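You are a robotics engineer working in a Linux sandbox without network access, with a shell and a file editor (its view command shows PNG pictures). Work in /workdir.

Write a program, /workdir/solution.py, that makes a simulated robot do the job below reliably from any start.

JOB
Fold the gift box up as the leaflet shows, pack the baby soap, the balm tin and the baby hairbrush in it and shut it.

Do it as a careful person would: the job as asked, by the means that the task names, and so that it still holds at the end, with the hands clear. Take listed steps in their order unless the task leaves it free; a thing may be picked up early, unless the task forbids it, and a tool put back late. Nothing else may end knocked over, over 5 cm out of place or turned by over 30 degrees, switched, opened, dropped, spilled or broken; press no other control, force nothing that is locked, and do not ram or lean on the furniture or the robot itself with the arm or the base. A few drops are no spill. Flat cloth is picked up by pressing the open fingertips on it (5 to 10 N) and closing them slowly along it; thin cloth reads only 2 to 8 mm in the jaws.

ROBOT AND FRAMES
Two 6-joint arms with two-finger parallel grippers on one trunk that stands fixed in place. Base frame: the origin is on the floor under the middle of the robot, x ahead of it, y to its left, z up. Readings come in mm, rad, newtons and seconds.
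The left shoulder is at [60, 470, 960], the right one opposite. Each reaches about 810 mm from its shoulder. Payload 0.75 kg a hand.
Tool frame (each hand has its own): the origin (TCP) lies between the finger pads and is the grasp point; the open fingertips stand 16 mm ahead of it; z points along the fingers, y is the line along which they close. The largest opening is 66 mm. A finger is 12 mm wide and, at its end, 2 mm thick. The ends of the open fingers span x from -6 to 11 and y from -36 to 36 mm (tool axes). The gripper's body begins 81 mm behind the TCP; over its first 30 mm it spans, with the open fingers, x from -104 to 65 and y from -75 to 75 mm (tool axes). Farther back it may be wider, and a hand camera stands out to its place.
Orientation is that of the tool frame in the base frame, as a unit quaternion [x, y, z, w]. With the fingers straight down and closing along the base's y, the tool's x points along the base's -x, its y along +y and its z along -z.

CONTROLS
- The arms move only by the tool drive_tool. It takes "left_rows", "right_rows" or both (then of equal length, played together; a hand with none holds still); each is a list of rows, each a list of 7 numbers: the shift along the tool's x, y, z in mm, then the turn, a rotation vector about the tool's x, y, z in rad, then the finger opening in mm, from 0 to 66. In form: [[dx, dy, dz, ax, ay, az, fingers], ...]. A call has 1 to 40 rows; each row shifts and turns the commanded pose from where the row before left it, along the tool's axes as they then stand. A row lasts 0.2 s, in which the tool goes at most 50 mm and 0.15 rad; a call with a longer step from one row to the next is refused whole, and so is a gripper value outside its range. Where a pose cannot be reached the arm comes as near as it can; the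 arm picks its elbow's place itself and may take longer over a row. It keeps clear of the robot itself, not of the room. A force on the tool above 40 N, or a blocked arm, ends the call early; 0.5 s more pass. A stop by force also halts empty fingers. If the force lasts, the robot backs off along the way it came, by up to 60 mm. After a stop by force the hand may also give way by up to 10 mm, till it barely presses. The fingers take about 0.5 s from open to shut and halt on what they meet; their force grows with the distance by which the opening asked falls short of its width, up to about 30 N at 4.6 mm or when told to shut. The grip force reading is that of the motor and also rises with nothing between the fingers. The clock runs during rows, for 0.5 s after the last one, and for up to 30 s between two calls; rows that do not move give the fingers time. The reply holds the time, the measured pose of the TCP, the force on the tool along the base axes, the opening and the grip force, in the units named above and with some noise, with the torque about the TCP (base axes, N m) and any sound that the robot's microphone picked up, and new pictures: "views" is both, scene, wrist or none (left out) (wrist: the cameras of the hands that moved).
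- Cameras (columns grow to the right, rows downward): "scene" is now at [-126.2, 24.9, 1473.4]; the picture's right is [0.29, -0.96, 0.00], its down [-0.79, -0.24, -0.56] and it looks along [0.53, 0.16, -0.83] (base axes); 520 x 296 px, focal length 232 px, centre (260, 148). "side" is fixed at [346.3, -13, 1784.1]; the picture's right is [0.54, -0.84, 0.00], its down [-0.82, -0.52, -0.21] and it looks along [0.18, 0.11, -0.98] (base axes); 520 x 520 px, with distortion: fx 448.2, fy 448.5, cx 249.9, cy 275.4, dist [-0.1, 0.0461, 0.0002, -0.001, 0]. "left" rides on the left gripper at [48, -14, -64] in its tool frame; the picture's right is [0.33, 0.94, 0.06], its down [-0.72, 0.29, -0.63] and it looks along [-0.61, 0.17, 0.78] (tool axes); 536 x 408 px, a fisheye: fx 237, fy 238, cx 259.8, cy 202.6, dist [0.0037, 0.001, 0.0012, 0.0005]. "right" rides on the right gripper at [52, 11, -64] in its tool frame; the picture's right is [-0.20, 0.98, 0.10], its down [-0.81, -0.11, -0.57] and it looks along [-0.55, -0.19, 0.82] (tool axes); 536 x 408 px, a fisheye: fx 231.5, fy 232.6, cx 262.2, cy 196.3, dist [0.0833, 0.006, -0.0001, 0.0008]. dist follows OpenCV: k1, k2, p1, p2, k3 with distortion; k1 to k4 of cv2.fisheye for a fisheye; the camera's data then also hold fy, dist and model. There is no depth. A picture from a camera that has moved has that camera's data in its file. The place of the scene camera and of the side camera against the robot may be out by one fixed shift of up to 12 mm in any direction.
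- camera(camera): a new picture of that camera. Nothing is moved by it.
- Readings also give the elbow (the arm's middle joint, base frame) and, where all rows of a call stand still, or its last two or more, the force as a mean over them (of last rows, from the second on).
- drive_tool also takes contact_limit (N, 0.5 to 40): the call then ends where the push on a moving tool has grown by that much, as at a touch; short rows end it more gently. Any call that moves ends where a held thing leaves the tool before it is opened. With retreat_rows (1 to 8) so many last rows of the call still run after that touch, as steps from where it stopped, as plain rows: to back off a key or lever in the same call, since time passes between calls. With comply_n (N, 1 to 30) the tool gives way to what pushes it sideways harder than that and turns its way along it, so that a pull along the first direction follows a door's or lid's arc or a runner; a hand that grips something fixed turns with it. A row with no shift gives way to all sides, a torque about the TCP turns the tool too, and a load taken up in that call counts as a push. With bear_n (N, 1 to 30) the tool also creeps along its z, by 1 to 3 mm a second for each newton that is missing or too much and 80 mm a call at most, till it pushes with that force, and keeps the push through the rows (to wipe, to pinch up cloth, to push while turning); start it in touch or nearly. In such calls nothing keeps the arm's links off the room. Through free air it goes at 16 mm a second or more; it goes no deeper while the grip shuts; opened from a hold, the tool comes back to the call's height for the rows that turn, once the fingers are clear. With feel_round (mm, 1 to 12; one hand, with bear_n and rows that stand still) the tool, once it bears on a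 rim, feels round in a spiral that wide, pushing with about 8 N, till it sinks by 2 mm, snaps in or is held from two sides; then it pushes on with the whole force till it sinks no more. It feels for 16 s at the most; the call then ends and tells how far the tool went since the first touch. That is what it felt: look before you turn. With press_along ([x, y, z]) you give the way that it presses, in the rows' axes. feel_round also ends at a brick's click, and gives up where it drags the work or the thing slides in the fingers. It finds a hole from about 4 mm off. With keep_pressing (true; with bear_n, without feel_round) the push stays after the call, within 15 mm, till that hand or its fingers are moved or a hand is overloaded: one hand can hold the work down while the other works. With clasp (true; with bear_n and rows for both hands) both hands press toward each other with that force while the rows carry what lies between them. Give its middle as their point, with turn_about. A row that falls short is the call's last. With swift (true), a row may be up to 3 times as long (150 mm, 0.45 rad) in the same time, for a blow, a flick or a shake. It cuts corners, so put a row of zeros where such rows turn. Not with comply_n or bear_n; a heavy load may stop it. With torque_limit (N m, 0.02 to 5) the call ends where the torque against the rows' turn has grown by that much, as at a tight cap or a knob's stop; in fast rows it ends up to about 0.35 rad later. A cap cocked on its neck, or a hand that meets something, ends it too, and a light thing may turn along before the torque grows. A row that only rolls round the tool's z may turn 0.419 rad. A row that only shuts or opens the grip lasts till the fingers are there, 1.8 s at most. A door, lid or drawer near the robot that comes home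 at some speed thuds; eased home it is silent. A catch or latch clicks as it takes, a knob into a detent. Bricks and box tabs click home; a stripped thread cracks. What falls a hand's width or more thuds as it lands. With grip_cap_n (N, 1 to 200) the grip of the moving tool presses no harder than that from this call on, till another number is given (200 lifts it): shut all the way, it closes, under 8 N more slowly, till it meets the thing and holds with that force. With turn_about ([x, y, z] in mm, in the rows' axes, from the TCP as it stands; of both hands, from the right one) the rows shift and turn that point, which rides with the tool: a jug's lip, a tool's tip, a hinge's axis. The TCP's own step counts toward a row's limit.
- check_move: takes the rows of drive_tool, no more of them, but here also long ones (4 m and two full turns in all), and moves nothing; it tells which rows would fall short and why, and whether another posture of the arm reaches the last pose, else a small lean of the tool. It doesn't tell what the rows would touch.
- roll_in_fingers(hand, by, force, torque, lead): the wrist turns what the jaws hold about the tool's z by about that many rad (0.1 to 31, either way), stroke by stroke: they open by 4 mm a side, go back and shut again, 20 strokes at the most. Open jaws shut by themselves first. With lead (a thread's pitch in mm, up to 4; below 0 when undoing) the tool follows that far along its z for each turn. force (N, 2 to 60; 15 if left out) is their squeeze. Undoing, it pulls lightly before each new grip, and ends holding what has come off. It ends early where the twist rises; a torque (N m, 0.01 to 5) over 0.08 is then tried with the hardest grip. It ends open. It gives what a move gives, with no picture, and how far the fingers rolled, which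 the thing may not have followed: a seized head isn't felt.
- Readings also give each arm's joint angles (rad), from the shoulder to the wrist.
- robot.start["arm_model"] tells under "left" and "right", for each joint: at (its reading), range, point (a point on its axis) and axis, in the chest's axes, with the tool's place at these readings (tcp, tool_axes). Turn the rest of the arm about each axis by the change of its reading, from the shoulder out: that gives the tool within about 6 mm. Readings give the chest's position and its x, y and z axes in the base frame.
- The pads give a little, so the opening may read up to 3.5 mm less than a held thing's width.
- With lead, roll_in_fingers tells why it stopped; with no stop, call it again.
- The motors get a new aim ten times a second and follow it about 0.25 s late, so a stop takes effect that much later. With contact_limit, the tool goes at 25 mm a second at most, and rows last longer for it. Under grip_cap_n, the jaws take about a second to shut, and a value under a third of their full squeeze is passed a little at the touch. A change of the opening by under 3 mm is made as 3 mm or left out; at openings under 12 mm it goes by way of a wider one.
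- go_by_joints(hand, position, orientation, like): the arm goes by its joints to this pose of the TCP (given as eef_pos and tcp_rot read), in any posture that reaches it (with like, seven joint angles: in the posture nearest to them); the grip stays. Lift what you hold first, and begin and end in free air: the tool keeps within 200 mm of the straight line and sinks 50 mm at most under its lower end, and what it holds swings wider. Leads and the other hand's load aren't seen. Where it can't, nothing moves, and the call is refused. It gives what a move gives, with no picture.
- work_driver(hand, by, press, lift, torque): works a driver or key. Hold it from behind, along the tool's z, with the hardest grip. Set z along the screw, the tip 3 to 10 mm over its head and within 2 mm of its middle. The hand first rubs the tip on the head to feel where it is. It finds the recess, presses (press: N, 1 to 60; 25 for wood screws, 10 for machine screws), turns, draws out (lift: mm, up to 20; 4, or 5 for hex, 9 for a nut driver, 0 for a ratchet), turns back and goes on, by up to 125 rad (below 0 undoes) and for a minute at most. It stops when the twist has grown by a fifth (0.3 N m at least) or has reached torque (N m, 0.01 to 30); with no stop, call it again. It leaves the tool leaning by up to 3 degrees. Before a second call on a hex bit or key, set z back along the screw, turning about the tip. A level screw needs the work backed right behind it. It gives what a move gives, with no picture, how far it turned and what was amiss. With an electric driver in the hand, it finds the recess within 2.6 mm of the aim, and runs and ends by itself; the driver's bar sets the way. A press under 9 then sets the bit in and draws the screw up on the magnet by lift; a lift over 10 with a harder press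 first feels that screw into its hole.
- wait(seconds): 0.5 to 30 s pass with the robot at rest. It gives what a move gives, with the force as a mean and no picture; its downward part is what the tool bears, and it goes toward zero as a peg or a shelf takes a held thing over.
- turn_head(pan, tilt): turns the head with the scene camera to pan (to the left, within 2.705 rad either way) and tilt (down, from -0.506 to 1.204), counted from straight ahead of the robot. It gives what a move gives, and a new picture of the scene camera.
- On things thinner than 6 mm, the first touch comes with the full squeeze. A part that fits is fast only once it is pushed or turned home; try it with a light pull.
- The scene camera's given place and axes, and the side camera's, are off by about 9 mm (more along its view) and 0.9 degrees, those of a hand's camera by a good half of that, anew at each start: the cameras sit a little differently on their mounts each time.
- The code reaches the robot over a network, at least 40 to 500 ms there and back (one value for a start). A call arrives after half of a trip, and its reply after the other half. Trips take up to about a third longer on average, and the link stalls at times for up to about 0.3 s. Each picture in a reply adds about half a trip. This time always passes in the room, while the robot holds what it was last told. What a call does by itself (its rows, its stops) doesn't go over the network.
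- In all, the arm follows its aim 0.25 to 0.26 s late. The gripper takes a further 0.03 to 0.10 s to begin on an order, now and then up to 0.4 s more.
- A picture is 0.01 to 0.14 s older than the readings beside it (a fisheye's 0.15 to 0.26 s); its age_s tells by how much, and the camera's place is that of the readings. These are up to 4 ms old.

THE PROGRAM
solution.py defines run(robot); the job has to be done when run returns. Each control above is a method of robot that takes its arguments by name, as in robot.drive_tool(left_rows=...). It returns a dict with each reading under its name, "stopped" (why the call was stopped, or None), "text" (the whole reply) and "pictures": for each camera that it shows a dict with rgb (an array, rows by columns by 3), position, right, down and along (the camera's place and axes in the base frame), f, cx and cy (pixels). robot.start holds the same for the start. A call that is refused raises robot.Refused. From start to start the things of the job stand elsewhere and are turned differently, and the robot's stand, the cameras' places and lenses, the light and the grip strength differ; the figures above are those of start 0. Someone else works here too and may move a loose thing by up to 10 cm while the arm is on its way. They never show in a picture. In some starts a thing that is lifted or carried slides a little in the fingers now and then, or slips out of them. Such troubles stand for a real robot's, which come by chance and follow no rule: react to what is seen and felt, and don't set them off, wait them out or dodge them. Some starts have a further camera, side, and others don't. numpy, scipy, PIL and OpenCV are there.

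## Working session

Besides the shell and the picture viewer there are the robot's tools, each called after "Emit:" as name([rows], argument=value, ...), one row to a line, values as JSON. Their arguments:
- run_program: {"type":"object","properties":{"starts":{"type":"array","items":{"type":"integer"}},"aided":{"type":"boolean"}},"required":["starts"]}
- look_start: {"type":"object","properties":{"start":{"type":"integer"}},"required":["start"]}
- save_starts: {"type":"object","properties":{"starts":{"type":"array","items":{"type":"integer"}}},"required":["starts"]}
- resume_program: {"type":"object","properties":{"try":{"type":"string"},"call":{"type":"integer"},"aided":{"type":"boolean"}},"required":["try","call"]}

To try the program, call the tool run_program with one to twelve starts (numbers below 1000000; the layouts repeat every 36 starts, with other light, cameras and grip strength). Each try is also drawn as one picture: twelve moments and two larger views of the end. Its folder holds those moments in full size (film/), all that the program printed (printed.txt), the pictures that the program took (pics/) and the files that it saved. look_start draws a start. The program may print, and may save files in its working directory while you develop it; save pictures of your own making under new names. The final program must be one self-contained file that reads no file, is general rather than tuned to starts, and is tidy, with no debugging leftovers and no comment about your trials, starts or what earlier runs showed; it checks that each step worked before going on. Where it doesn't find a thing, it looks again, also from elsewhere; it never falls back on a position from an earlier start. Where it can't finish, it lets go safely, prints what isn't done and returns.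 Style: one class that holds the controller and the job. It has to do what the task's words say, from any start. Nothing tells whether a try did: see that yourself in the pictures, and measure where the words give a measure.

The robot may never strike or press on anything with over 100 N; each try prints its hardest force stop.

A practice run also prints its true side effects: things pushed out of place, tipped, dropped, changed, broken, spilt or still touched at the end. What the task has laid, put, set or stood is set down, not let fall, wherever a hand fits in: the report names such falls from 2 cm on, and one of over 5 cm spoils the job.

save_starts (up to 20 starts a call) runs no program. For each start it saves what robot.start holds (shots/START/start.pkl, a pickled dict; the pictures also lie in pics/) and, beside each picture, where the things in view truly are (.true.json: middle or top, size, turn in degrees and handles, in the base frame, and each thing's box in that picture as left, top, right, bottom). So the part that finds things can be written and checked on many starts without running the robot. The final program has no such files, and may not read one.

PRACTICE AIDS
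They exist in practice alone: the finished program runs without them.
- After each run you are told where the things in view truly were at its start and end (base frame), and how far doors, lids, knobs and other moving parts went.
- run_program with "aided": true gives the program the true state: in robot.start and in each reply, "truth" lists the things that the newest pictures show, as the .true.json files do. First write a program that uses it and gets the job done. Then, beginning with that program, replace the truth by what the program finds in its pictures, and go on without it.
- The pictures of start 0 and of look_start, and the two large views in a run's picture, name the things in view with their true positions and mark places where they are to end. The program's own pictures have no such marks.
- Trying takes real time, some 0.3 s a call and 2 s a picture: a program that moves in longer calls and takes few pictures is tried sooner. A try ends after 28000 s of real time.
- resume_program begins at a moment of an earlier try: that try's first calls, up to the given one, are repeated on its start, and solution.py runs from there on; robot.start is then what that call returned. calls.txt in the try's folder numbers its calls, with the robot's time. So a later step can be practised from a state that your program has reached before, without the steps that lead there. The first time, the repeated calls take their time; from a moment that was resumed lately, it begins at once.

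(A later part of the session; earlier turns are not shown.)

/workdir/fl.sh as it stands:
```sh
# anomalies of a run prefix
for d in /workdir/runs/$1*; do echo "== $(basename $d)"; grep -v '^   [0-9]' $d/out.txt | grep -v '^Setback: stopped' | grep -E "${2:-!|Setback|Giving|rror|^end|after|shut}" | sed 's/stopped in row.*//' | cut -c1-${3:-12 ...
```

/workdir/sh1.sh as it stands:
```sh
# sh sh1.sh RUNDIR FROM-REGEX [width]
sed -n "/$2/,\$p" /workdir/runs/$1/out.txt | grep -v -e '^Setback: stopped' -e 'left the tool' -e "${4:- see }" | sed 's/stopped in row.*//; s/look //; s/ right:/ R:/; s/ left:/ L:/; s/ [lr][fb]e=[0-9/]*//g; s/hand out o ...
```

Emit:
run_program(starts=[222,224,231,241,242,244,245,246,247,248,250,251], aided=true)

```text
start 222: the program ran to its end; ended at 3156 s after 1251 calls; force stops 0; side effects: none; picture: runs/108_start222/film.png
truly, at the start (base frame, mm): gift box middle [440.0, 76.0, 746.0], turned -24.0 degrees; baby soap middle [308.0, -125.0, 756.0], turned 122.0 degrees; gift box inside top [441.0, 77.0, 747.0], turned -24.0 degrees; balm tin middle [457.0, -189.0, 755.0], turned 37.0 degrees; baby hairbrush middle [615.0, -53.0, 754.0], turned -53.0 degrees; gift box inner wall middle [369.0, -81.0, 746.0], turned to 0.0 degrees (shut 90.0, open 0.0); gift box left front ear middle [290.0, 14.0, 746.0], turned to -0.0 degrees (shut 90.0, open 0.0); gift box left side middle [339.0, 122.0, 746.0], turned to 0.0 degrees (shut 90.0, open 0.0); gift box wall top middle [380.0, -56.0, 746.0], turned to -0.0 degrees (shut 90.0, open 0.0); gift box front wall middle [392.0, -30.0, 746.0], turned to -0.0 degrees (shut 90.0, open 0.0); gift box right front ear middle [493.0, -77.0, 746.0], turned to -0.0 degrees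 (shut 90.0, open 0.0); gift box left back ear middle [386.0, 227.0, 746.0], turned to 0.0 degrees (shut 90.0, open 0.0); gift box back wall middle [488.0, 182.0, 746.0], turned to -0.0 degrees (shut 90.0, open 0.0); gift box right side middle [541.0, 30.0, 746.0], turned to 0.0 degrees (shut 90.0, open 0.0); gift box left lid wing middle [443.0, 327.0, 746.0], turned to 0.0 degrees (shut 90.0, open 0.0); gift box right back ear middle [589.0, 135.0, 746.0], turned to 0.0 degrees (shut 90.0, open 0.0)
truly, at the end (base frame, mm): gift box middle [407.0, -17.0, 746.0], turned -12.0 degrees; baby soap middle [378.0, 29.0, 759.0], turned -100.0 degrees; gift box inside top [407.0, -16.0, 747.0], turned -12.0 degrees; balm tin middle [449.0, 12.0, 758.0], turned -138.0 degrees; baby hairbrush middle [399.0, -60.0, 757.0], turned 169.0 degrees; gift box wall top middle [389.0, -104.0, 795.0], turned to 89.6 degrees (shut 90.0, open 0.0)
truly, parts that move: gift box inner wall turns from 90 (shut) to 0 (open) degrees: 0 at the start, 0 to 109.9 on the way, 89.6 at the end; gift box left front ear turns from 90 (shut) to 0 (open) degrees: -0 at the start, -70.5 to 172 on the way, 89.6 at the end; gift box left side turns from 90 (shut) to 0 (open) degrees: 0 at the start, 0 to 158.6 on the way, 89.6 at the end; gift box wall top turns from 90 (shut) to 0 (open) degrees: -0 at the start, -0.1 to 97.5 on the way, 89.6 at the end; gift box front wall turns from 90 (shut) to 0 (open) degrees: -0 at the start, -0.1 to 91.3 on the way, 89.4 at the end; gift box right front ear turns from 90 (shut) to 0 (open) degrees: -0 at the start, -78.2 to 172 on the way, 89.6 at the end; gift box left back ear turns from 90 (shut) to 0 (open) degrees: 0 at the start, -70.5 to 162.4 on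 the way, 89.4 at the end; gift box back wall turns from 90 (shut) to 0 (open) degrees: -0 at the start, -0.1 to 91 on the way, 87.6 at the end

start 224: the program ran to its end; ended at 2822 s after 1208 calls; force stops 2, the hardest at 45 N; side effects: none; picture: runs/108_start224/film.png
truly, at the start (base frame, mm): gift box middle [402.0, 373.0, 740.0], turned 13.0 degrees; baby soap middle [348.0, 19.0, 749.0], turned -55.0 degrees; gift box inside top [401.0, 375.0, 741.0], turned 13.0 degrees; balm tin middle [355.0, -60.0, 748.0], turned 56.0 degrees; baby hairbrush middle [481.0, 46.0, 748.0], turned 37.0 degrees; gift box left front ear middle [321.0, 233.0, 740.0], turned to -0.0 degrees (shut 90.0, open 0.0); gift box back wall middle [375.0, 486.0, 740.0], turned to -0.0 degrees (shut 90.0, open 0.0); gift box left back ear middle [267.0, 460.0, 740.0], turned to 0.0 degrees (shut 90.0, open 0.0); gift box inner wall middle [442.0, 206.0, 740.0], turned to 0.0 degrees (shut 90.0, open 0.0); gift box lid middle [349.0, 594.0, 740.0], turned to 0.0 degrees (shut 90.0, open 0.0); gift box left side middle [294.0, 348.0, 740.0], turned to 0.0 degrees (shut 90.0, open 0.0); gift box right back ear middle [483.0, 512.0, 740.0], turned to 0.0 degrees (shut 90.0, open 0.0); gift box wall top middle [435.0, 233.0, 740.0], turned to -0.0 degrees (shut 90.0, open 0.0); gift box left lid wing middle [250.0, 574.0, 740.0], turned to 0.0 degrees (shut 90.0, open 0.0); gift box right side middle [510.0, 399.0, 740.0], turned to 0.0 degrees (shut 90.0, open 0.0); gift box front wall middle [429.0, 260.0, 740.0], turned to -0.0 degrees (shut 90.0, open 0.0)
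truly, at the end (base frame, mm): gift box middle [418.0, 18.0, 740.0], turned -1.0 degrees; baby soap middle [459.0, 1.0, 752.0], turned -91.0 degrees; gift box inside top [418.0, 20.0, 741.0], turned -1.0 degrees; baby hairbrush middle [369.0, 20.0, 751.0], turned 92.0 degrees
truly, parts that move: gift box left front ear turns from 90 (shut) to 0 (open) degrees: -0 at the start, -72 to 169.1 on the way, 89.6 at the end; gift box back wall turns from 90 (shut) to 0 (open) degrees: -0 at the start, -0 to 90.9 on the way, 87.7 at the end; gift box left back ear turns from 90 (shut) to 0 (open) degrees: 0 at the start, -72 to 162.8 on the way, 89.4 at the end; gift box inner wall turns from 90 (shut) to 0 (open) degrees: 0 at the start, 0 to 108.2 on the way, 90.9 at the end; gift box lid turns from 90 (shut) to 0 (open) degrees: 0 at the start, -1.3 to 94.5 on the way, 94.5 at the end; gift box left side turns from 90 (shut) to 0 (open) degrees: 0 at the start, 0 to 159 on the way, 89.6 at the end; gift box right back ear turns from 90 (shut) to 0 (open) degrees: 0 at the start, -77.2 to 166 on the way, 89.4 at the end; gift box wall top turns from 90 (shut) to 0 (open) degrees: -0 at the start, -0.4 to 98.1 on the way, 88.2 at the end

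start 231: the program ran to its end; ended at 2987 s after 1241 calls; force stops 1, the hardest at 46 N; side effects: none; picture: runs/108_start231/film.png
truly, at the start (base frame, mm): gift box middle [402.0, 341.0, 739.0], turned 25.0 degrees; baby soap middle [338.0, 72.0, 749.0], turned -100.0 degrees; gift box inside top [401.0, 343.0, 740.0], turned 25.0 degrees; balm tin middle [286.0, -47.0, 748.0], turned 97.0 degrees; baby hairbrush middle [621.0, 100.0, 747.0], turned 166.0 degrees; gift box left front ear middle [350.0, 188.0, 739.0], turned to -0.0 degrees (shut 90.0, open 0.0); gift box back wall middle [354.0, 447.0, 739.0], turned to -0.0 degrees (shut 90.0, open 0.0); gift box right back ear middle [455.0, 492.0, 739.0], turned to 0.0 degrees (shut 90.0, open 0.0); gift box right side middle [503.0, 387.0, 739.0], turned to 0.0 degrees (shut 90.0, open 0.0); gift box inner wall middle [474.0, 185.0, 739.0], turned to 0.0 degrees (shut 90.0, open 0.0); gift box wall top middle [462.0, 210.0, 739.0], turned to -0.0 degrees (shut 90.0, open 0.0); gift box left back ear middle [253.0, 400.0, 739.0], turned to 0.0 degrees (shut 90.0, open 0.0); gift box left side middle [301.0, 295.0, 739.0], turned to 0.0 degrees (shut 90.0, open 0.0); gift box lid middle [308.0, 548.0, 739.0], turned to 0.0 degrees (shut 90.0, open 0.0); gift box front wall middle [451.0, 235.0, 739.0], turned to -0.0 degrees (shut 90.0, open 0.0); gift box right lid wing middle [398.0, 593.0, 739.0], turned to 0.0 degrees (shut 90.0, open 0.0)
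truly, at the end (base frame, mm): gift box middle [405.0, 75.0, 739.0], turned 13.0 degrees; baby soap middle [364.0, 94.0, 752.0], turned -79.0 degrees; gift box inside top [404.0, 77.0, 740.0], turned 13.0 degrees; balm tin middle [435.0, 78.0, 751.0], turned -102.0 degrees; baby hairbrush middle [425.0, 23.0, 750.0], turned -168.0 degrees; gift box left back ear middle [327.0, 148.0, 763.0], turned to 90.0 degrees (shut 90.0, open 0.0); gift box back wall middle [384.0, 165.0, 763.0], turned to 87.9 degrees (shut 90.0, open 0.0)
truly, parts that move: gift box left front ear turns from 90 (shut) to 0 (open) degrees: -0 at the start, -75 to 169.6 on the way, 89.6 at the end; gift box back wall turns from 90 (shut) to 0 (open) degrees: -0 at the start, -0.1 to 91.2 on the way, 87.9 at the end; gift box right back ear turns from 90 (shut) to 0 (open) degrees: 0 at the start, -76 to 163.3 on the way, 89.4 at the end; gift box right side turns from 90 (shut) to 0 (open) degrees: 0 at the start, 0 to 160.2 on the way, 89.6 at the end; gift box inner wall turns from 90 (shut) to 0 (open) degrees: 0 at the start, 0 to 111.2 on the way, 90.1 at the end; gift box wall top turns from 90 (shut) to 0 (open) degrees: -0 at the start, -0.6 to 98.2 on the way, 89 at the end; gift box left back ear turns from 90 (shut) to 0 (open) degrees: 0 at the start, -74.9 to 171.5 on the way, 90 at the end; gift box left side turns from 90 (shut) to 0 (open) degrees: 0 at the start, 0 to 159.9 on the way, 89.6 at the end

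start 241: the program ran to its end; ended at 3149 s after 1253 calls; force stops 0; side effects: none; picture: runs/108_start241/film.png
truly, at the start (base frame, mm): gift box middle [366.0, 357.0, 742.0], turned 0.0 degrees; baby soap middle [355.0, -81.0, 751.0], turned 140.0 degrees; gift box inside top [366.0, 359.0, 744.0], turned 0.0 degrees; balm tin middle [480.0, 111.0, 751.0], turned -96.0 degrees; baby hairbrush middle [552.0, -108.0, 751.0], turned -180.0 degrees; gift box front wall middle [366.0, 241.0, 742.0], turned to -0.0 degrees (shut 90.0, open 0.0); gift box wall top middle [366.0, 213.0, 742.0], turned to -0.0 degrees (shut 90.0, open 0.0); gift box inner wall middle [367.0, 186.0, 742.0], turned to 0.0 degrees (shut 90.0, open 0.0); gift box right front ear middle [477.0, 240.0, 742.0], turned to -0.0 degrees (shut 90.0, open 0.0); gift box left front ear middle [255.0, 239.0, 742.0], turned to -0.0 degrees (shut 90.0, open 0.0); gift box right side middle [477.0, 358.0, 742.0], turned to 0.0 degrees (shut 90.0, open 0.0); gift box left side middle [254.0, 356.0, 742.0], turned to -0.0 degrees (shut 90.0, open 0.0); gift box back wall middle [365.0, 473.0, 742.0], turned to -0.0 degrees (shut 90.0, open 0.0); gift box right back ear middle [476.0, 474.0, 742.0], turned to 0.0 degrees (shut 90.0, open 0.0); gift box left back ear middle [254.0, 472.0, 742.0], turned to 0.0 degrees (shut 90.0, open 0.0)
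truly, at the end (base frame, mm): gift box middle [422.0, 11.0, 742.0], turned 2.0 degrees; baby soap middle [452.0, 50.0, 754.0], turned 92.0 degrees; gift box inside top [422.0, 12.0, 744.0], turned 2.0 degrees; balm tin middle [384.0, 37.0, 754.0], turned -125.0 degrees; baby hairbrush middle [421.0, -33.0, 754.0], turned -180.0 degrees
truly, parts that move: gift box front wall turns from 90 (shut) to 0 (open) degrees: -0 at the start, -0.1 to 91.3 on the way, 89.4 at the end; gift box wall top turns from 90 (shut) to 0 (open) degrees: -0 at the start, -0.1 to 98.6 on the way, 90.1 at the end; gift box inner wall turns from 90 (shut) to 0 (open) degrees: 0 at the start, -0.1 to 111.1 on the way, 89.1 at the end; gift box right front ear turns from 90 (shut) to 0 (open) degrees: -0 at the start, -76.4 to 168.2 on the way, 89.6 at the end; gift box left front ear turns from 90 (shut) to 0 (open) degrees: -0 at the start, -78.7 to 170.8 on the way, 89.6 at the end; gift box right side turns from 90 (shut) to 0 (open) degrees: 0 at the start, 0 to 160.3 on the way, 89.6 at the end; gift box left side turns from 90 (shut) to 0 (open) degrees: -0 at the start, -0 to 161 on the way, 89.6 at the end; gift box back wall turns from 90 (shut) to 0 (open) degrees: -0 at the start, -0 to 91.2 on the way, 87.6 at the end

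start 242: the program ran to its end; ended at 3286 s after 1404 calls; force stops 0; side effects: none; picture: runs/108_start242/film.png
truly, at the start (base frame, mm): gift box middle [392.0, 60.0, 737.0], turned 5.0 degrees; baby soap middle [384.0, -190.0, 747.0], turned -95.0 degrees; gift box inside top [392.0, 62.0, 739.0], turned 5.0 degrees; balm tin middle [253.0, -188.0, 747.0], turned -15.0 degrees; baby hairbrush middle [520.0, -233.0, 746.0], turned 85.0 degrees; gift box inner wall middle [406.0, -111.0, 737.0], turned to 0.0 degrees (shut 90.0, open 0.0); gift box left side middle [281.0, 51.0, 737.0], turned to 0.0 degrees (shut 90.0, open 0.0); gift box wall top middle [404.0, -83.0, 737.0], turned to -0.0 degrees (shut 90.0, open 0.0); gift box back wall middle [383.0, 176.0, 737.0], turned to -0.0 degrees (shut 90.0, open 0.0); gift box left back ear middle [272.0, 167.0, 737.0], turned to 0.0 degrees (shut 90.0, open 0.0); gift box front wall middle [402.0, -56.0, 737.0], turned to -0.0 degrees (shut 90.0, open 0.0); gift box left front ear middle [291.0, -66.0, 737.0], turned to -0.0 degrees (shut 90.0, open 0.0); gift box right side middle [503.0, 69.0, 737.0], turned to 0.0 degrees (shut 90.0, open 0.0); gift box right back ear middle [493.0, 185.0, 737.0], turned to 0.0 degrees (shut 90.0, open 0.0); gift box right front ear middle [513.0, -48.0, 737.0], turned to -0.0 degrees (shut 90.0, open 0.0); gift box lid middle [374.0, 287.0, 737.0], turned to 0.0 degrees (shut 90.0, open 0.0)
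truly, at the end (base frame, mm): gift box middle [398.0, 18.0, 737.0], turned 0.0 degrees; baby soap middle [438.0, 52.0, 750.0], turned -91.0 degrees; gift box inside top [398.0, 20.0, 739.0], turned 0.0 degrees; balm tin middle [357.0, 52.0, 750.0], turned -105.0 degrees; baby hairbrush middle [396.0, -25.0, 749.0], turned 179.0 degrees
truly, parts that move: gift box inner wall turns from 90 (shut) to 0 (open) degrees: 0 at the start, 0 to 109.4 on the way, 90.2 at the end; gift box left side turns from 90 (shut) to 0 (open) degrees: 0 at the start, 0 to 160.2 on the way, 91.3 at the end; gift box wall top turns from 90 (shut) to 0 (open) degrees: -0 at the start, -0.1 to 97.2 on the way, 89 at the end; gift box back wall turns from 90 (shut) to 0 (open) degrees: -0 at the start, -0 to 90.7 on the way, 87.6 at the end; gift box left back ear turns from 90 (shut) to 0 (open) degrees: 0 at the start, -75.9 to 169.1 on the way, 89.5 at the end; gift box front wall turns from 90 (shut) to 0 (open) degrees: -0 at the start, -0.1 to 91.4 on the way, 89.4 at the end; gift box left front ear turns from 90 (shut) to 0 (open) degrees: -0 at the start, -75.9 to 169.5 on the way, 89.6 at the end; gift box right side turns from 90 (shut) to 0 (open) degrees: 0 at the start, 0 to 159.7 on the way, 90 at the end

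start 244: the program ran to its end; ended at 2945 s after 1239 calls; force stops 0; side effects: none; picture: runs/108_start244/film.png
truly, at the start (base frame, mm): gift box middle [417.0, 281.0, 743.0], turned 47.0 degrees; baby soap middle [401.0, -74.0, 752.0], turned 96.0 degrees; gift box inside top [416.0, 282.0, 744.0], turned 47.0 degrees; balm tin middle [297.0, -58.0, 752.0], turned -43.0 degrees; baby hairbrush middle [528.0, -59.0, 751.0], turned -63.0 degrees; gift box left side middle [342.0, 199.0, 743.0], turned to 0.0 degrees (shut 90.0, open 0.0); gift box left back ear middle [257.0, 278.0, 743.0], turned to 0.0 degrees (shut 90.0, open 0.0); gift box left front ear middle [428.0, 120.0, 743.0], turned to -0.0 degrees (shut 90.0, open 0.0); gift box back wall middle [332.0, 360.0, 743.0], turned to -0.0 degrees (shut 90.0, open 0.0); gift box front wall middle [503.0, 202.0, 743.0], turned to -0.0 degrees (shut 90.0, open 0.0); gift box wall top middle [523.0, 183.0, 743.0], turned to -0.0 degrees (shut 90.0, open 0.0); gift box right side middle [493.0, 362.0, 743.0], turned to -0.0 degrees (shut 90.0, open 0.0); gift box inner wall middle [543.0, 164.0, 743.0], turned to 0.0 degrees (shut 90.0, open 0.0); gift box right back ear middle [408.0, 441.0, 743.0], turned to 0.0 degrees (shut 90.0, open 0.0); gift box left lid wing middle [180.0, 364.0, 743.0], turned to 0.0 degrees (shut 90.0, open 0.0); gift box right front ear middle [579.0, 282.0, 743.0], turned to -0.0 degrees (shut 90.0, open 0.0)
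truly, at the end (base frame, mm): gift box middle [413.0, 15.0, 743.0], turned 4.0 degrees; baby soap middle [388.0, -19.0, 755.0], turned -176.0 degrees; gift box inside top [413.0, 17.0, 744.0], turned 4.0 degrees; balm tin middle [453.0, 18.0, 755.0], turned 7.0 degrees; baby hairbrush middle [409.0, 77.0, 754.0], turned 10.0 degrees
truly, parts that move: gift box left side turns from 90 (shut) to 0 (open) degrees: 0 at the start, 0 to 161 on the way, 89.6 at the end; gift box left back ear turns from 90 (shut) to 0 (open) degrees: 0 at the start, -78.1 to 166.3 on the way, 89.5 at the end; gift box left front ear turns from 90 (shut) to 0 (open) degrees: -0 at the start, -78.2 to 172 on the way, 89.6 at the end; gift box back wall turns from 90 (shut) to 0 (open) degrees: -0 at the start, -0 to 91 on the way, 87.6 at the end; gift box front wall turns from 90 (shut) to 0 (open) degrees: -0 at the start, -0.1 to 91.3 on the way, 89.4 at the end; gift box wall top turns from 90 (shut) to 0 (open) degrees: -0 at the start, -0.4 to 97.5 on the way, 89.2 at the end; gift box right side turns from 90 (shut) to 0 (open) degrees: -0 at the start, -0 to 160.3 on the way, 89.6 at the end; gift box inner wall turns from 90 (shut) to 0 (open) degrees: 0 at the start, 0 to 108.4 on the way, 90 at the end

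start 245: the program ran to its end; ended at 2822 s after 1117 calls; force stops 0; side effects: none; picture: runs/108_start245/film.png
truly, at the start (base frame, mm): gift box middle [457.0, 220.0, 738.0], turned 11.0 degrees; baby soap middle [372.0, -91.0, 746.0], turned 156.0 degrees; gift box inside top [457.0, 221.0, 739.0], turned 11.0 degrees; balm tin middle [296.0, 105.0, 747.0], turned 111.0 degrees; baby hairbrush middle [511.0, -57.0, 746.0], turned -113.0 degrees; gift box left front ear middle [371.0, 83.0, 738.0], turned to -0.0 degrees (shut 90.0, open 0.0); gift box inner wall middle [491.0, 51.0, 738.0], turned to 0.0 degrees (shut 90.0, open 0.0); gift box wall top middle [485.0, 78.0, 738.0], turned to -0.0 degrees (shut 90.0, open 0.0); gift box front wall middle [480.0, 106.0, 738.0], turned to -0.0 degrees (shut 90.0, open 0.0); gift box left side middle [348.0, 198.0, 738.0], turned to 0.0 degrees (shut 90.0, open 0.0); gift box left back ear middle [326.0, 312.0, 738.0], turned to 0.0 degrees (shut 90.0, open 0.0); gift box back wall middle [435.0, 334.0, 738.0], turned to -0.0 degrees (shut 90.0, open 0.0); gift box left lid wing middle [313.0, 426.0, 738.0], turned to 0.0 degrees (shut 90.0, open 0.0); gift box lid middle [413.0, 443.0, 738.0], turned to 0.0 degrees (shut 90.0, open 0.0); gift box right back ear middle [544.0, 355.0, 738.0], turned to 0.0 degrees (shut 90.0, open 0.0); gift box right front ear middle [589.0, 126.0, 738.0], turned to -0.0 degrees (shut 90.0, open 0.0)
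truly, at the end (base frame, mm): gift box middle [422.0, 11.0, 738.0], turned 3.0 degrees; baby soap middle [397.0, 54.0, 749.0], turned -177.0 degrees; gift box inside top [422.0, 13.0, 739.0], turned 3.0 degrees; balm tin middle [463.0, 19.0, 750.0], turned -169.0 degrees; baby hairbrush middle [421.0, -31.0, 749.0], turned 180.0 degrees
truly, parts that move: gift box left front ear turns from 90 (shut) to 0 (open) degrees: -0 at the start, -71.2 to 169.5 on the way, 89.6 at the end; gift box inner wall turns from 90 (shut) to 0 (open) degrees: 0 at the start, 0 to 109.1 on the way, 89.9 at the end; gift box wall top turns from 90 (shut) to 0 (open) degrees: -0 at the start, -0.4 to 98 on the way, 89.3 at the end; gift box front wall turns from 90 (shut) to 0 (open) degrees: -0 at the start, -0.1 to 91.7 on the way, 89.4 at the end; gift box left side turns from 90 (shut) to 0 (open) degrees: 0 at the start, 0 to 158.8 on the way, 89.6 at the end; gift box left back ear turns from 90 (shut) to 0 (open) degrees: 0 at the start, -71.2 to 165.9 on the way, 89.6 at the end; gift box back wall turns from 90 (shut) to 0 (open) degrees: -0 at the start, -0 to 91 on the way, 87.7 at the end; gift box left lid wing turns from 90 (shut) to 0 (open) degrees: 0 at the start, 0 to 167.9 on the way, 95.8 at the end

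start 246: the program ran to its end; ended at 2814 s after 1151 calls; force stops 0; side effects: none; picture: runs/108_start246/film.png
truly, at the start (base frame, mm): gift box middle [447.0, 255.0, 742.0], turned -22.0 degrees; baby soap middle [525.0, 25.0, 751.0], turned 66.0 degrees; gift box inside top [448.0, 257.0, 744.0], turned -22.0 degrees; balm tin middle [411.0, -11.0, 752.0], turned 136.0 degrees; baby hairbrush middle [434.0, -156.0, 751.0], turned -25.0 degrees; gift box left front ear middle [300.0, 188.0, 742.0], turned to -0.0 degrees (shut 90.0, open 0.0); gift box left side middle [344.0, 297.0, 742.0], turned to 0.0 degrees (shut 90.0, open 0.0); gift box front wall middle [404.0, 147.0, 742.0], turned to -0.0 degrees (shut 90.0, open 0.0); gift box wall top middle [393.0, 122.0, 742.0], turned to -0.0 degrees (shut 90.0, open 0.0); gift box inner wall middle [383.0, 96.0, 742.0], turned to 0.0 degrees (shut 90.0, open 0.0); gift box left back ear middle [388.0, 404.0, 742.0], turned to 0.0 degrees (shut 90.0, open 0.0); gift box right front ear middle [506.0, 105.0, 742.0], turned to -0.0 degrees (shut 90.0, open 0.0); gift box back wall middle [491.0, 363.0, 742.0], turned to -0.0 degrees (shut 90.0, open 0.0); gift box right side middle [550.0, 213.0, 742.0], turned to 0.0 degrees (shut 90.0, open 0.0); gift box right back ear middle [594.0, 320.0, 742.0], turned to 0.0 degrees (shut 90.0, open 0.0); gift box left lid wing middle [441.0, 507.0, 742.0], turned to 0.0 degrees (shut 90.0, open 0.0)
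truly, at the end (base frame, mm): gift box middle [420.0, 10.0, 742.0], turned 6.0 degrees; baby soap middle [451.0, 47.0, 754.0], turned -84.0 degrees; balm tin middle [375.0, 34.0, 755.0], turned 171.0 degrees; baby hairbrush middle [421.0, -34.0, 754.0], turned -177.0 degrees
truly, parts that move: gift box left front ear turns from 90 (shut) to 0 (open) degrees: -0 at the start, -77.1 to 172 on the way, 89.6 at the end; gift box left side turns from 90 (shut) to 0 (open) degrees: 0 at the start, 0 to 160.6 on the way, 90.1 at the end; gift box front wall turns from 90 (shut) to 0 (open) degrees: -0 at the start, -0.1 to 91.3 on the way, 89.4 at the end; gift box wall top turns from 90 (shut) to 0 (open) degrees: -0 at the start, -0.1 to 97.7 on the way, 89.6 at the end; gift box inner wall turns from 90 (shut) to 0 (open) degrees: 0 at the start, 0 to 110.9 on the way, 89.6 at the end; gift box left back ear turns from 90 (shut) to 0 (open) degrees: 0 at the start, -77.1 to 170.7 on the way, 89.6 at the end; gift box right front ear turns from 90 (shut) to 0 (open) degrees: -0 at the start, -74.7 to 168.3 on the way, 89.6 at the end; gift box back wall turns from 90 (shut) to 0 (open) degrees: -0 at the start, -0.1 to 90.9 on the way, 87.6 at the end

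start 247: the program ran to its end; ended at 3245 s after 1257 calls; force stops 1, the hardest at 50 N; side effects: none; picture: runs/108_start247/film.png
truly, at the start (base frame, mm): gift box middle [309.0, 390.0, 732.0], turned -9.0 degrees; baby soap middle [488.0, -38.0, 742.0], turned -14.0 degrees; gift box inside top [309.0, 392.0, 734.0], turned -9.0 degrees; balm tin middle [275.0, 20.0, 742.0], turned 113.0 degrees; baby hairbrush middle [427.0, 117.0, 741.0], turned 158.0 degrees; gift box left side middle [199.0, 408.0, 732.0], turned to 0.0 degrees (shut 90.0, open 0.0); gift box front wall middle [291.0, 275.0, 732.0], turned to -0.0 degrees (shut 90.0, open 0.0); gift box left front ear middle [181.0, 292.0, 732.0], turned to -0.0 degrees (shut 90.0, open 0.0); gift box wall top middle [287.0, 248.0, 732.0], turned to -0.0 degrees (shut 90.0, open 0.0); dolly peg middle [363.0, -869.0, 739.0], turned -80.0 degrees; gift box back wall middle [327.0, 505.0, 732.0], turned to -0.0 degrees (shut 90.0, open 0.0); gift box right side middle [419.0, 373.0, 732.0], turned to 0.0 degrees (shut 90.0, open 0.0); gift box left back ear middle [218.0, 522.0, 732.0], turned to 0.0 degrees (shut 90.0, open 0.0); gift box inner wall middle [282.0, 221.0, 732.0], turned to 0.0 degrees (shut 90.0, open 0.0); peg block middle [528.0, -865.0, 754.0], turned -87.0 degrees; dolly peg middle [424.0, -881.0, 739.0], turned 109.0 degrees
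truly, at the end (base frame, mm): gift box middle [417.0, 29.0, 732.0], turned 3.0 degrees; baby soap middle [386.0, 68.0, 745.0], turned 4.0 degrees; gift box inside top [416.0, 31.0, 734.0], turned 3.0 degrees; balm tin middle [459.0, 41.0, 745.0], turned -69.0 degrees; baby hairbrush middle [417.0, -12.0, 744.0], turned 179.0 degrees
truly, parts that move: gift box left side turns from 90 (shut) to 0 (open) degrees: 0 at the start, 0 to 160.9 on the way, 89.6 at the end; gift box front wall turns from 90 (shut) to 0 (open) degrees: -0 at the start, -0.1 to 91.3 on the way, 89.4 at the end; gift box left front ear turns from 90 (shut) to 0 (open) degrees: -0 at the start, -78.1 to 166.6 on the way, 89.6 at the end; gift box wall top turns from 90 (shut) to 0 (open) degrees: -0 at the start, -0.1 to 97.6 on the way, 89.1 at the end; gift box back wall turns from 90 (shut) to 0 (open) degrees: -0 at the start, -0.1 to 91.1 on the way, 87.8 at the end; gift box right side turns from 90 (shut) to 0 (open) degrees: 0 at the start, 0 to 153.4 on the way, 89.6 at the end; gift box left back ear turns from 90 (shut) to 0 (open) degrees: 0 at the start, -78.1 to 167.5 on the way, 89.7 at the end; gift box inner wall turns from 90 (shut) to 0 (open) degrees: 0 at the start, 0 to 109.4 on the way, 90 at the end

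start 248: the program ran to its end; ended at 3238 s after 1160 calls; force stops 0; side effects: none; picture: runs/108_start248/film.png
truly, at the start (base frame, mm): gift box middle [457.0, 95.0, 740.0], turned 14.0 degrees; baby soap middle [346.0, -157.0, 750.0], turned 79.0 degrees; gift box inside top [457.0, 97.0, 741.0], turned 14.0 degrees; balm tin middle [319.0, -75.0, 748.0], turned 162.0 degrees; baby hairbrush middle [639.0, -236.0, 748.0], turned 158.0 degrees; gift box left side middle [349.0, 68.0, 740.0], turned to 0.0 degrees (shut 90.0, open 0.0); gift box left back ear middle [322.0, 181.0, 740.0], turned to 0.0 degrees (shut 90.0, open 0.0); gift box left front ear middle [378.0, -46.0, 740.0], turned to -0.0 degrees (shut 90.0, open 0.0); gift box back wall middle [429.0, 208.0, 740.0], turned to -0.0 degrees (shut 90.0, open 0.0); gift box front wall middle [485.0, -18.0, 740.0], turned to -0.0 degrees (shut 90.0, open 0.0); gift box wall top middle [492.0, -45.0, 740.0], turned to -0.0 degrees (shut 90.0, open 0.0); gift box inner wall middle [498.0, -72.0, 740.0], turned to 0.0 degrees (shut 90.0, open 0.0); gift box left lid wing middle [304.0, 294.0, 740.0], turned to 0.0 degrees (shut 90.0, open 0.0); gift box right side middle [565.0, 122.0, 740.0], turned to 0.0 degrees (shut 90.0, open 0.0); gift box lid middle [402.0, 315.0, 740.0], turned to 0.0 degrees (shut 90.0, open 0.0); gift box right back ear middle [537.0, 234.0, 740.0], turned to 0.0 degrees (shut 90.0, open 0.0)
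truly, at the end (base frame, mm): gift box middle [422.0, 9.0, 740.0], turned 3.0 degrees; baby soap middle [462.0, -13.0, 753.0], turned -87.0 degrees; balm tin middle [459.0, 56.0, 751.0], turned 91.0 degrees; baby hairbrush middle [372.0, 12.0, 751.0], turned -85.0 degrees
truly, parts that move: gift box left side turns from 90 (shut) to 0 (open) degrees: 0 at the start, 0 to 160.9 on the way, 91.4 at the end; gift box left back ear turns from 90 (shut) to 0 (open) degrees: 0 at the start, -78.2 to 171.1 on the way, 89.5 at the end; gift box left front ear turns from 90 (shut) to 0 (open) degrees: -0 at the start, -78.2 to 170.2 on the way, 89.6 at the end; gift box back wall turns from 90 (shut) to 0 (open) degrees: -0 at the start, -0 to 90.6 on the way, 87.6 at the end; gift box front wall turns from 90 (shut) to 0 (open) degrees: -0 at the start, -0.1 to 91.3 on the way, 89.4 at the end; gift box wall top turns from 90 (shut) to 0 (open) degrees: -0 at the start, -0.2 to 96.9 on the way, 89.9 at the end; gift box inner wall turns from 90 (shut) to 0 (open) degrees: 0 at the start, 0 to 109.8 on the way, 89.3 at the end; gift box left lid wing turns from 90 (shut) to 0 (open) degrees: 0 at the start, 0 to 169.3 on the way, 96.8 at the end

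start 250: the program ran to its end; ended at 3146 s after 1218 calls; force stops 0; side effects: none; picture: runs/108_start250/film.png
truly, at the start (base frame, mm): gift box middle [445.0, 242.0, 734.0], turned 45.0 degrees; baby soap middle [394.0, -80.0, 745.0], turned -141.0 degrees; gift box inside top [444.0, 243.0, 736.0], turned 45.0 degrees; balm tin middle [311.0, -207.0, 743.0], turned -152.0 degrees; baby hairbrush middle [668.0, -119.0, 743.0], turned 167.0 degrees; gift box left side middle [366.0, 164.0, 734.0], turned to 0.0 degrees (shut 90.0, open 0.0); gift box left back ear middle [285.0, 246.0, 734.0], turned to 0.0 degrees (shut 90.0, open 0.0); gift box left front ear middle [449.0, 80.0, 734.0], turned to -0.0 degrees (shut 90.0, open 0.0); gift box back wall middle [363.0, 325.0, 734.0], turned to -0.0 degrees (shut 90.0, open 0.0); gift box left lid wing middle [211.0, 335.0, 734.0], turned to 0.0 degrees (shut 90.0, open 0.0); gift box front wall middle [527.0, 159.0, 734.0], turned to -0.0 degrees (shut 90.0, open 0.0); gift box wall top middle [546.0, 140.0, 734.0], turned to -0.0 degrees (shut 90.0, open 0.0); gift box lid middle [285.0, 404.0, 734.0], turned to 0.0 degrees (shut 90.0, open 0.0); gift box inner wall middle [566.0, 120.0, 734.0], turned to 0.0 degrees (shut 90.0, open 0.0); gift box right side middle [524.0, 320.0, 734.0], turned to 0.0 degrees (shut 90.0, open 0.0); gift box right back ear middle [443.0, 402.0, 734.0], turned to 0.0 degrees (shut 90.0, open 0.0)
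truly, at the end (base frame, mm): gift box middle [418.0, 10.0, 734.0], turned 4.0 degrees; baby soap middle [391.0, -26.0, 748.0], turned 6.0 degrees; gift box inside top [418.0, 12.0, 736.0], turned 4.0 degrees; balm tin middle [458.0, 14.0, 746.0], turned -163.0 degrees; baby hairbrush middle [413.0, 66.0, 746.0], turned -173.0 degrees
truly, parts that move: gift box left side turns from 90 (shut) to 0 (open) degrees: 0 at the start, 0 to 159 on the way, 89.6 at the end; gift box left back ear turns from 90 (shut) to 0 (open) degrees: 0 at the start, -72.1 to 168 on the way, 89.5 at the end; gift box left front ear turns from 90 (shut) to 0 (open) degrees: -0 at the start, -72.1 to 168.6 on the way, 89.6 at the end; gift box back wall turns from 90 (shut) to 0 (open) degrees: -0 at the start, -0 to 91.1 on the way, 87.6 at the end; gift box left lid wing turns from 90 (shut) to 0 (open) degrees: 0 at the start, 0 to 167.8 on the way, 95.3 at the end; gift box front wall turns from 90 (shut) to 0 (open) degrees: -0 at the start, -0.1 to 91.3 on the way, 89.4 at the end; gift box wall top turns from 90 (shut) to 0 (open) degrees: -0 at the start, -0.5 to 97.5 on the way, 89 at the end; gift box lid turns from 90 (shut) to 0 (open) degrees: 0 at the start, -1.4 to 94.6 on the way, 94.6 at the end

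start 251: the program ran to its end; ended at 3546 s after 1427 calls; force stops 1, the hardest at 40 N; side effects: none; picture: runs/108_start251/film.png
truly, at the start (base frame, mm): gift box middle [371.0, 126.0, 745.0], turned 4.0 degrees; baby soap middle [466.0, -284.0, 754.0], turned 80.0 degrees; gift box inside top [371.0, 128.0, 746.0], turned 4.0 degrees; balm tin middle [319.0, -122.0, 754.0], turned -130.0 degrees; baby hairbrush middle [633.0, -150.0, 753.0], turned -95.0 degrees; gift box left side middle [260.0, 119.0, 745.0], turned to 0.0 degrees (shut 90.0, open 0.0); gift box inner wall middle [382.0, -45.0, 745.0], turned to 0.0 degrees (shut 90.0, open 0.0); gift box left front ear middle [268.0, 2.0, 745.0], turned to -0.0 degrees (shut 90.0, open 0.0); gift box wall top middle [380.0, -18.0, 745.0], turned to -0.0 degrees (shut 90.0, open 0.0); gift box left back ear middle [253.0, 235.0, 745.0], turned to 0.0 degrees (shut 90.0, open 0.0); gift box front wall middle [378.0, 10.0, 745.0], turned to -0.0 degrees (shut 90.0, open 0.0); gift box back wall middle [363.0, 242.0, 745.0], turned to -0.0 degrees (shut 90.0, open 0.0); gift box right front ear middle [489.0, 16.0, 745.0], turned to -0.0 degrees (shut 90.0, open 0.0); gift box right side middle [482.0, 134.0, 745.0], turned to 0.0 degrees (shut 90.0, open 0.0); gift box left lid wing middle [255.0, 350.0, 745.0], turned to 0.0 degrees (shut 90.0, open 0.0); gift box right back ear middle [474.0, 249.0, 745.0], turned to 0.0 degrees (shut 90.0, open 0.0)
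truly, at the end (base frame, mm): gift box middle [410.0, 69.0, 745.0], turned -3.0 degrees; baby soap middle [466.0, -284.0, 754.0], turned 80.0 degrees; gift box inside top [410.0, 70.0, 746.0], turned -3.0 degrees; balm tin middle [381.0, -372.0, 754.0], turned -40.0 degrees; baby hairbrush middle [633.0, -150.0, 753.0], turned -95.0 degrees; gift box lid flap middle [425.0, 345.0, 899.0], turned to 17.0 degrees (shut 90.0, open 0.0); gift box left lid wing middle [340.0, 262.0, 846.0], turned to 95.3 degrees (shut 90.0, open 0.0); gift box lid middle [421.0, 266.0, 829.0], turned to 0.7 degrees (shut 90.0, open 0.0); gift box right lid wing middle [500.0, 253.0, 846.0], turned to 95.5 degrees (shut 90.0, open 0.0); gift box left back ear middle [356.0, 160.0, 769.0], turned to 89.0 degrees (shut 90.0, open 0.0); gift box back wall middle [416.0, 179.0, 760.0], turned to 37.9 degrees (shut 90.0, open 0.0)
truly, parts that move: gift box left side turns from 90 (shut) to 0 (open) degrees: 0 at the start, 0 to 160.6 on the way, 90.8 at the end; gift box inner wall turns from 90 (shut) to 0 (open) degrees: 0 at the start, 0 to 109.4 on the way, 50 at the end; gift box left front ear turns from 90 (shut) to 0 (open) degrees: -0 at the start, -77.1 to 171.2 on the way, 91.3 at the end; gift box wall top turns from 90 (shut) to 0 (open) degrees: -0 at the start, -0.5 to 98.1 on the way, 43.6 at the end; gift box left back ear turns from 90 (shut) to 0 (open) degrees: 0 at the start, -77.1 to 165.4 on the way, 89 at the end; gift box front wall turns from 90 (shut) to 0 (open) degrees: -0 at the start, -0.1 to 91.3 on the way, 16.5 at the end; gift box back wall turns from 90 (shut) to 0 (open) degrees: -0 at the start, -0 to 87.6 on the way, 37.9 at the end; gift box right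 front ear turns from 90 (shut) to 0 (open) degrees: -0 at the start, -77.9 to 165.6 on the way, 86.7 at the end
```

Emit:
resume_program(try="107_start221", call=1176, aided=true)

```text
start 221: the program ran to its end; ended at 3847 s after 425 calls; force stops 0; side effects: none; picture: runs/109_start221/film.png
truly, at the start (base frame, mm): gift box middle [298.0, 101.0, 736.0], turned 25.0 degrees; baby soap middle [567.0, -121.0, 745.0], turned 147.0 degrees; gift box inside top [297.0, 102.0, 737.0], turned 25.0 degrees; balm tin middle [562.0, -212.0, 745.0], turned -131.0 degrees; baby hairbrush middle [603.0, 46.0, 744.0], turned 82.0 degrees; gift box right side middle [399.0, 148.0, 736.0], turned to 0.0 degrees (shut 90.0, open 0.0); gift box back wall middle [249.0, 206.0, 736.0], turned to -0.0 degrees (shut 90.0, open 0.0); gift box right back ear middle [349.0, 252.0, 736.0], turned to 0.0 degrees (shut 90.0, open 0.0); gift box inner wall middle [371.0, -55.0, 736.0], turned to 0.0 degrees (shut 90.0, open 0.0); gift box wall top middle [359.0, -30.0, 736.0], turned to -0.0 degrees (shut 90.0, open 0.0); gift box left front ear middle [247.0, -53.0, 736.0], turned to -0.0 degrees (shut 90.0, open 0.0); gift box front wall middle [347.0, -5.0, 736.0], turned to -0.0 degrees (shut 90.0, open 0.0); gift box left side middle [197.0, 53.0, 736.0], turned to 0.0 degrees (shut 90.0, open 0.0); gift box right front ear middle [448.0, 41.0, 736.0], turned to -0.0 degrees (shut 90.0, open 0.0); gift box left back ear middle [148.0, 158.0, 736.0], turned to 0.0 degrees (shut 90.0, open 0.0); gift box lid middle [202.0, 306.0, 736.0], turned to 0.0 degrees (shut 90.0, open 0.0)
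truly, at the end (base frame, mm): gift box middle [416.0, -12.0, 736.0], turned -1.0 degrees; baby soap middle [439.0, 41.0, 748.0], turned -178.0 degrees; gift box inside top [416.0, -10.0, 737.0], turned -1.0 degrees; balm tin middle [378.0, 5.0, 748.0], turned 21.0 degrees; baby hairbrush middle [422.0, -56.0, 748.0], turned 1.0 degrees; gift box lid flap middle [416.0, 36.0, 933.0], turned to 87.3 degrees (shut 90.0, open 0.0); gift box left lid wing middle [336.0, 65.0, 854.0], turned to 93.4 degrees (shut 90.0, open 0.0); gift box lid middle [417.0, 83.0, 857.0], turned to 56.4 degrees (shut 90.0, open 0.0); gift box right lid wing middle [497.0, 63.0, 854.0], turned to 95.2 degrees (shut 90.0, open 0.0); gift box left back ear middle [358.0, 78.0, 761.0], turned to 89.0 degrees (shut 90.0, open 0.0); gift box left side middle [329.0, -11.0, 761.0], turned to 89.6 degrees (shut 90.0, open 0.0); gift box back wall middle [417.0, 95.0, 755.0], turned to 51.9 degrees (shut 90.0, open 0.0); gift box right back ear middle [476.0, 76.0, 761.0], turned to 88.6 degrees (shut 90.0, open 0.0); gift box wall top middle [414.0, -100.0, 785.0], turned to 85.7 degrees (shut 90.0, open 0.0); gift box left front ear middle [357.0, -99.0, 761.0], turned to 89.6 degrees (shut 90.0, open 0.0); gift box inner wall middle [414.0, -97.0, 761.0], turned to 93.4 degrees (shut 90.0, open 0.0)
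truly, parts that move: gift box right side turns from 90 (shut) to 0 (open) degrees: 0 at the start, 0 to 160.8 on the way, 89.6 at the end; gift box back wall turns from 90 (shut) to 0 (open) degrees: -0 at the start, -0 to 91.3 on the way, 51.9 at the end; gift box right back ear turns from 90 (shut) to 0 (open) degrees: 0 at the start, -77.9 to 171.6 on the way, 88.6 at the end; gift box inner wall turns from 90 (shut) to 0 (open) degrees: 0 at the start, 0 to 111.2 on the way, 93.4 at the end; gift box wall top turns from 90 (shut) to 0 (open) degrees: -0 at the start, -0 to 89.7 on the way, 85.7 at the end; gift box left front ear turns from 90 (shut) to 0 (open) degrees: -0 at the start, -73.3 to 162.8 on the way, 89.6 at the end; gift box front wall turns from 90 (shut) to 0 (open) degrees: -0 at the start, -0.1 to 91 on the way, 89.4 at the end; gift box left side turns from 90 (shut) to 0 (open) degrees: 0 at the start, 0 to 159.5 on the way, 89.6 at the end
```

```bash
cd /workdir && sh fl.sh 108 'Setback|Giving|rror|after|shut the|lid down' 130; sh sh1.sh 108_start251 'raise the front' 140 | head -48
```

```text
== 108_start222
1236 shut the lid 0 left: 1250 look d(2,-4,-0,-0) bw=89 lid=90/95 rw=98/94 flap=74/85
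== 108_start224
791 right wing 0 left: Setback: 
832 right wing 0 left: Setback: 
1193 shut the lid 0 left: 1207 look d(-1,-6,0,-0) bw=89 flap=72/85
== 108_start231
847 right wing 1 left: Setback: 
1169 pack the brush 7 right: Setback: the brush is out of reach
1184 pack the brush 7 right: Setback: the brush is out of reach
1227 shut the lid 0 left: 1240 look d(3,-9,-0,-1) lbe=93/90 rbe=86/89 bw=89 lid=98/94 lw=88/92 rw=103/95 flap=68/86
== 108_start241
1133 pack the soap 1 right: Setback: 
1239 shut the lid 0 left: 1252 look d(1,-8,-0,0) bw=88 flap=63/85
== 108_start242
Setback: no tin is seen at [ 264. -184.]
Setback: no tin is seen at [ 524. -184.]
Setback: no tin is seen at [ 512. -268.]
Setback: no tin is seen at [394.  64.]
Setback: no tin is seen at [ 330. -120.]
Setback: no tin is seen at [330. 120.]
Setback: no tin is seen at [ 330. -360.]
Setback: no tin is seen at [330. 360.]
Setback: no tin is seen at [ 560. -120.]
Setback: no tin is seen at [560. 120.]
Setback: no tin is seen at [ 560. -360.]
Setback: no tin is seen at [560. 360.]
Setback: no tin is seen at [ 261. -187.]
Setback: no tin is seen at [ 256. -272.]
Setback: no tin is seen at [394.  64.]
Setback: no tin is seen at [ 330. -120.]
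Setback: no tin is seen at [330. 120.]
Setback: no tin is seen at [ 330. -360.]
Setback: no tin is seen at [330. 360.]
Setback: no tin is seen at [ 560. -120.]
Setback: no tin is seen at [560. 120.]
Setback: no tin is seen at [ 560. -360.]
Setback: no tin is seen at [560. 360.]
1390 shut the lid 0 left: 1403 look bw=90/88 lid=90/95 lw=99/96 rw=101/95 flap=62/85
== 108_start244
1225 shut the lid 0 left: 1238 look d(1,-4,-0,1) bw=88 rw=100/96 flap=70/85
== 108_start245
1102 shut the lid 0 left: 1116 look d(1,-7,-0,0) bw=87 rw=101/96 flap=65/85
== 108_start246
1136 shut the lid 0 left: 1150 look bw=88 lid=91/95 rw=104/97 flap=68/85
== 108_start247
1242 shut the lid 0 left: 1256 look d(2,-4,0,0) bw=87 rw=98/95 flap=70/85
== 108_start248
1145 shut the lid 0 left: 1159 look d(4,-4,-0,1) lbe=95/90 bw=88 lid=91/95 flap=68/85
== 108_start250
1204 shut the lid 0 left: 1217 look d(2,-5,0,0) lbe=93/90 bw=87 lid=97/95 flap=62/85
== 108_start251
893 right wing 0 left: Setback: 
Giving up: could not tip the tray up. Not done: pack the soap, pack the tin, pack the brush, shut the lid.
650 raise the front wall 0 R: 660 ls=79/76 fw=44 wt=-3/1 iw=26/18
665 true the right side 0 L: 674 d(5,0,-0,-0) rs=93 wt=-4/1 iw=25/18
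680 true the left side 0 L: 690 d(-7,-0,-0,-0) ls=93 wt=-5/1 iw=23/18
738 roll the inner wall in 7 R: 748 fw=89 wt=90/78 iw=90/101
   ! 752 heard: click, click
759 press the tabs home 0 R: 768 fw=89
808 back wall 5 R: 819 d(8,1,0,2) floor=36 ls=90/85 fw=90/53 wt=90/51 iw=90/60
830 right wing 0 L: 839 ls=90/85 fw=90/53 wt=90/51 iw=90/60 rw=19/15
852 right wing 0 L: 861 d(-3,-0,0,0) ls=90/85 wt=90/51 iw=90/60 rw=32/30
873 right wing 0 L: 882 d(-8,-4,0,3) ls=90/85 fw=90/53 wt=90/51 iw=90/60 rw=38
   ! 893 row 2 (left hand): 40 N 
893 right wing 0 L: Setback: 
906 d(-3,-4,-0,5) ls=90/85 wt=90/51 iw=90/60 rw=63
919 right wing 0 L: 929 ls=90/85 fw=90/53 wt=90/51 iw=90/60 rw=96
939 left wing 10 L: 948 ls=90/85 fw=90/53 wt=90/51 iw=90/60 lw=-2/0
957 left wing 10 L: 966 ls=90/85 fw=90/53 wt=90/51 iw=90/60 lw=-2/0
977 left wing 10 L: 986 ls=90/85 fw=90/53 wt=90/51 iw=90/60 lw=14/18
997 left wing 10 L: 1006 ls=90/85 fw=90/53 wt=90/51 iw=90/60 lw=30 rw=99/96
1018 left wing 10 L: 1027 d(3,-1,-0,-2) ls=90/85 fw=90/53 wt=90/51 iw=90/60 lw=55/54 rw=99/96
1041 left wing 5 L: 1050 ls=90/85 fw=90/53 wt=90/51 iw=90/60 lw=87/86 rw=100/96
1062 left wing 4 L: 1071 ls=90/85 fw=90/53 wt=90/51 iw=90/60 lw=95
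1083 flap 0 L: 1092 d(1,-9,-0,0) ls=90/85 iw=90/60 bw=27/30 lid=2/-1 flap=17
1093 tow from 419,17,746,9 gap -19,3,0,-9 0 right
1103 tow from 415,-8,746,2 gap -15,28,-0,-2 0 right
1113 tow from 409,32,746,-3 gap -9,-12,-0,3 0 right
1122 tow from 410,43,746,-3 gap -10,-23,-0,3 0 right
1131 tow from 411,47,746,-3 gap -11,-27,-0,3 0 right
1140 tow from 411,47,746,-3 gap -11,-27,-0,3 0 right
1157 d(4,2,-0,-1) fw=90/40 wt=90/55 iw=90/62 bw=22/32 lid=2/-1
1194 back wall 17 R: 1204 d(3,35,-0,-0) floor=0 fw=90/40 wt=90/55 iw=90/62 bw=23/27 lid=4/-1
1205 tow from 419,85,746,-5 gap -4,-45,0,5 0 right
1217 tow from 422,94,746,-5 gap -7,-54,0,5 0 right
1226 tow from 418,15,746,-1 gap -3,25,0,1 0 right
1237 tow from 416,97,746,-3 gap -1,-57,-0,3 0 right
1255 fw=90/15 wt=90/43 iw=90/49 bw=17/32 lid=8/-1
1293 back wall 6 R: 1303 d(-1,19,-0,-1) floor=1 fw=90/16 wt=90/43 iw=90/49 bw=7/19 lid=12/-2 lw=99/95 rw=101/96
1339 back wall 6 R: 1349 d(-2,23,-0,-1) floor=0 iw=90/50 bw=33/38 lid=8/1 lw=94
1355 tip the tray up 2 L: 1364 d(-2,3,-0,-2) floor=-0 fw=90/19 wt=90/44 iw=90/50 bw=33/38 lid=6/1
1370 tip the tray up 2 L: 1379 d(1,5,-0,-1) floor=-0 fw=90/16 wt=90/44 iw=90/50 bw=33/38 lid=6/1
1385 tip the tray up 1 L: 1394 floor=-0 fw=90/16 iw=90/50 bw=34/38 lid=5/1 flap=14/17
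1401 tip the tray up 1 L: 1410 floor=-0 fw=90/16 iw=90/50 bw=34/38 lid=5/1 flap=12/17
1417 tip the tray up 1 L: 1426 floor=-0 fw=90/16 iw=90/50 bw=34/38 lid=6/1 flap=12/17
Giving up: could not tip the tray up. Not done: pack the soap, pack the tin, pack the brush, shut the lid.
end 1427 cpu 299
```

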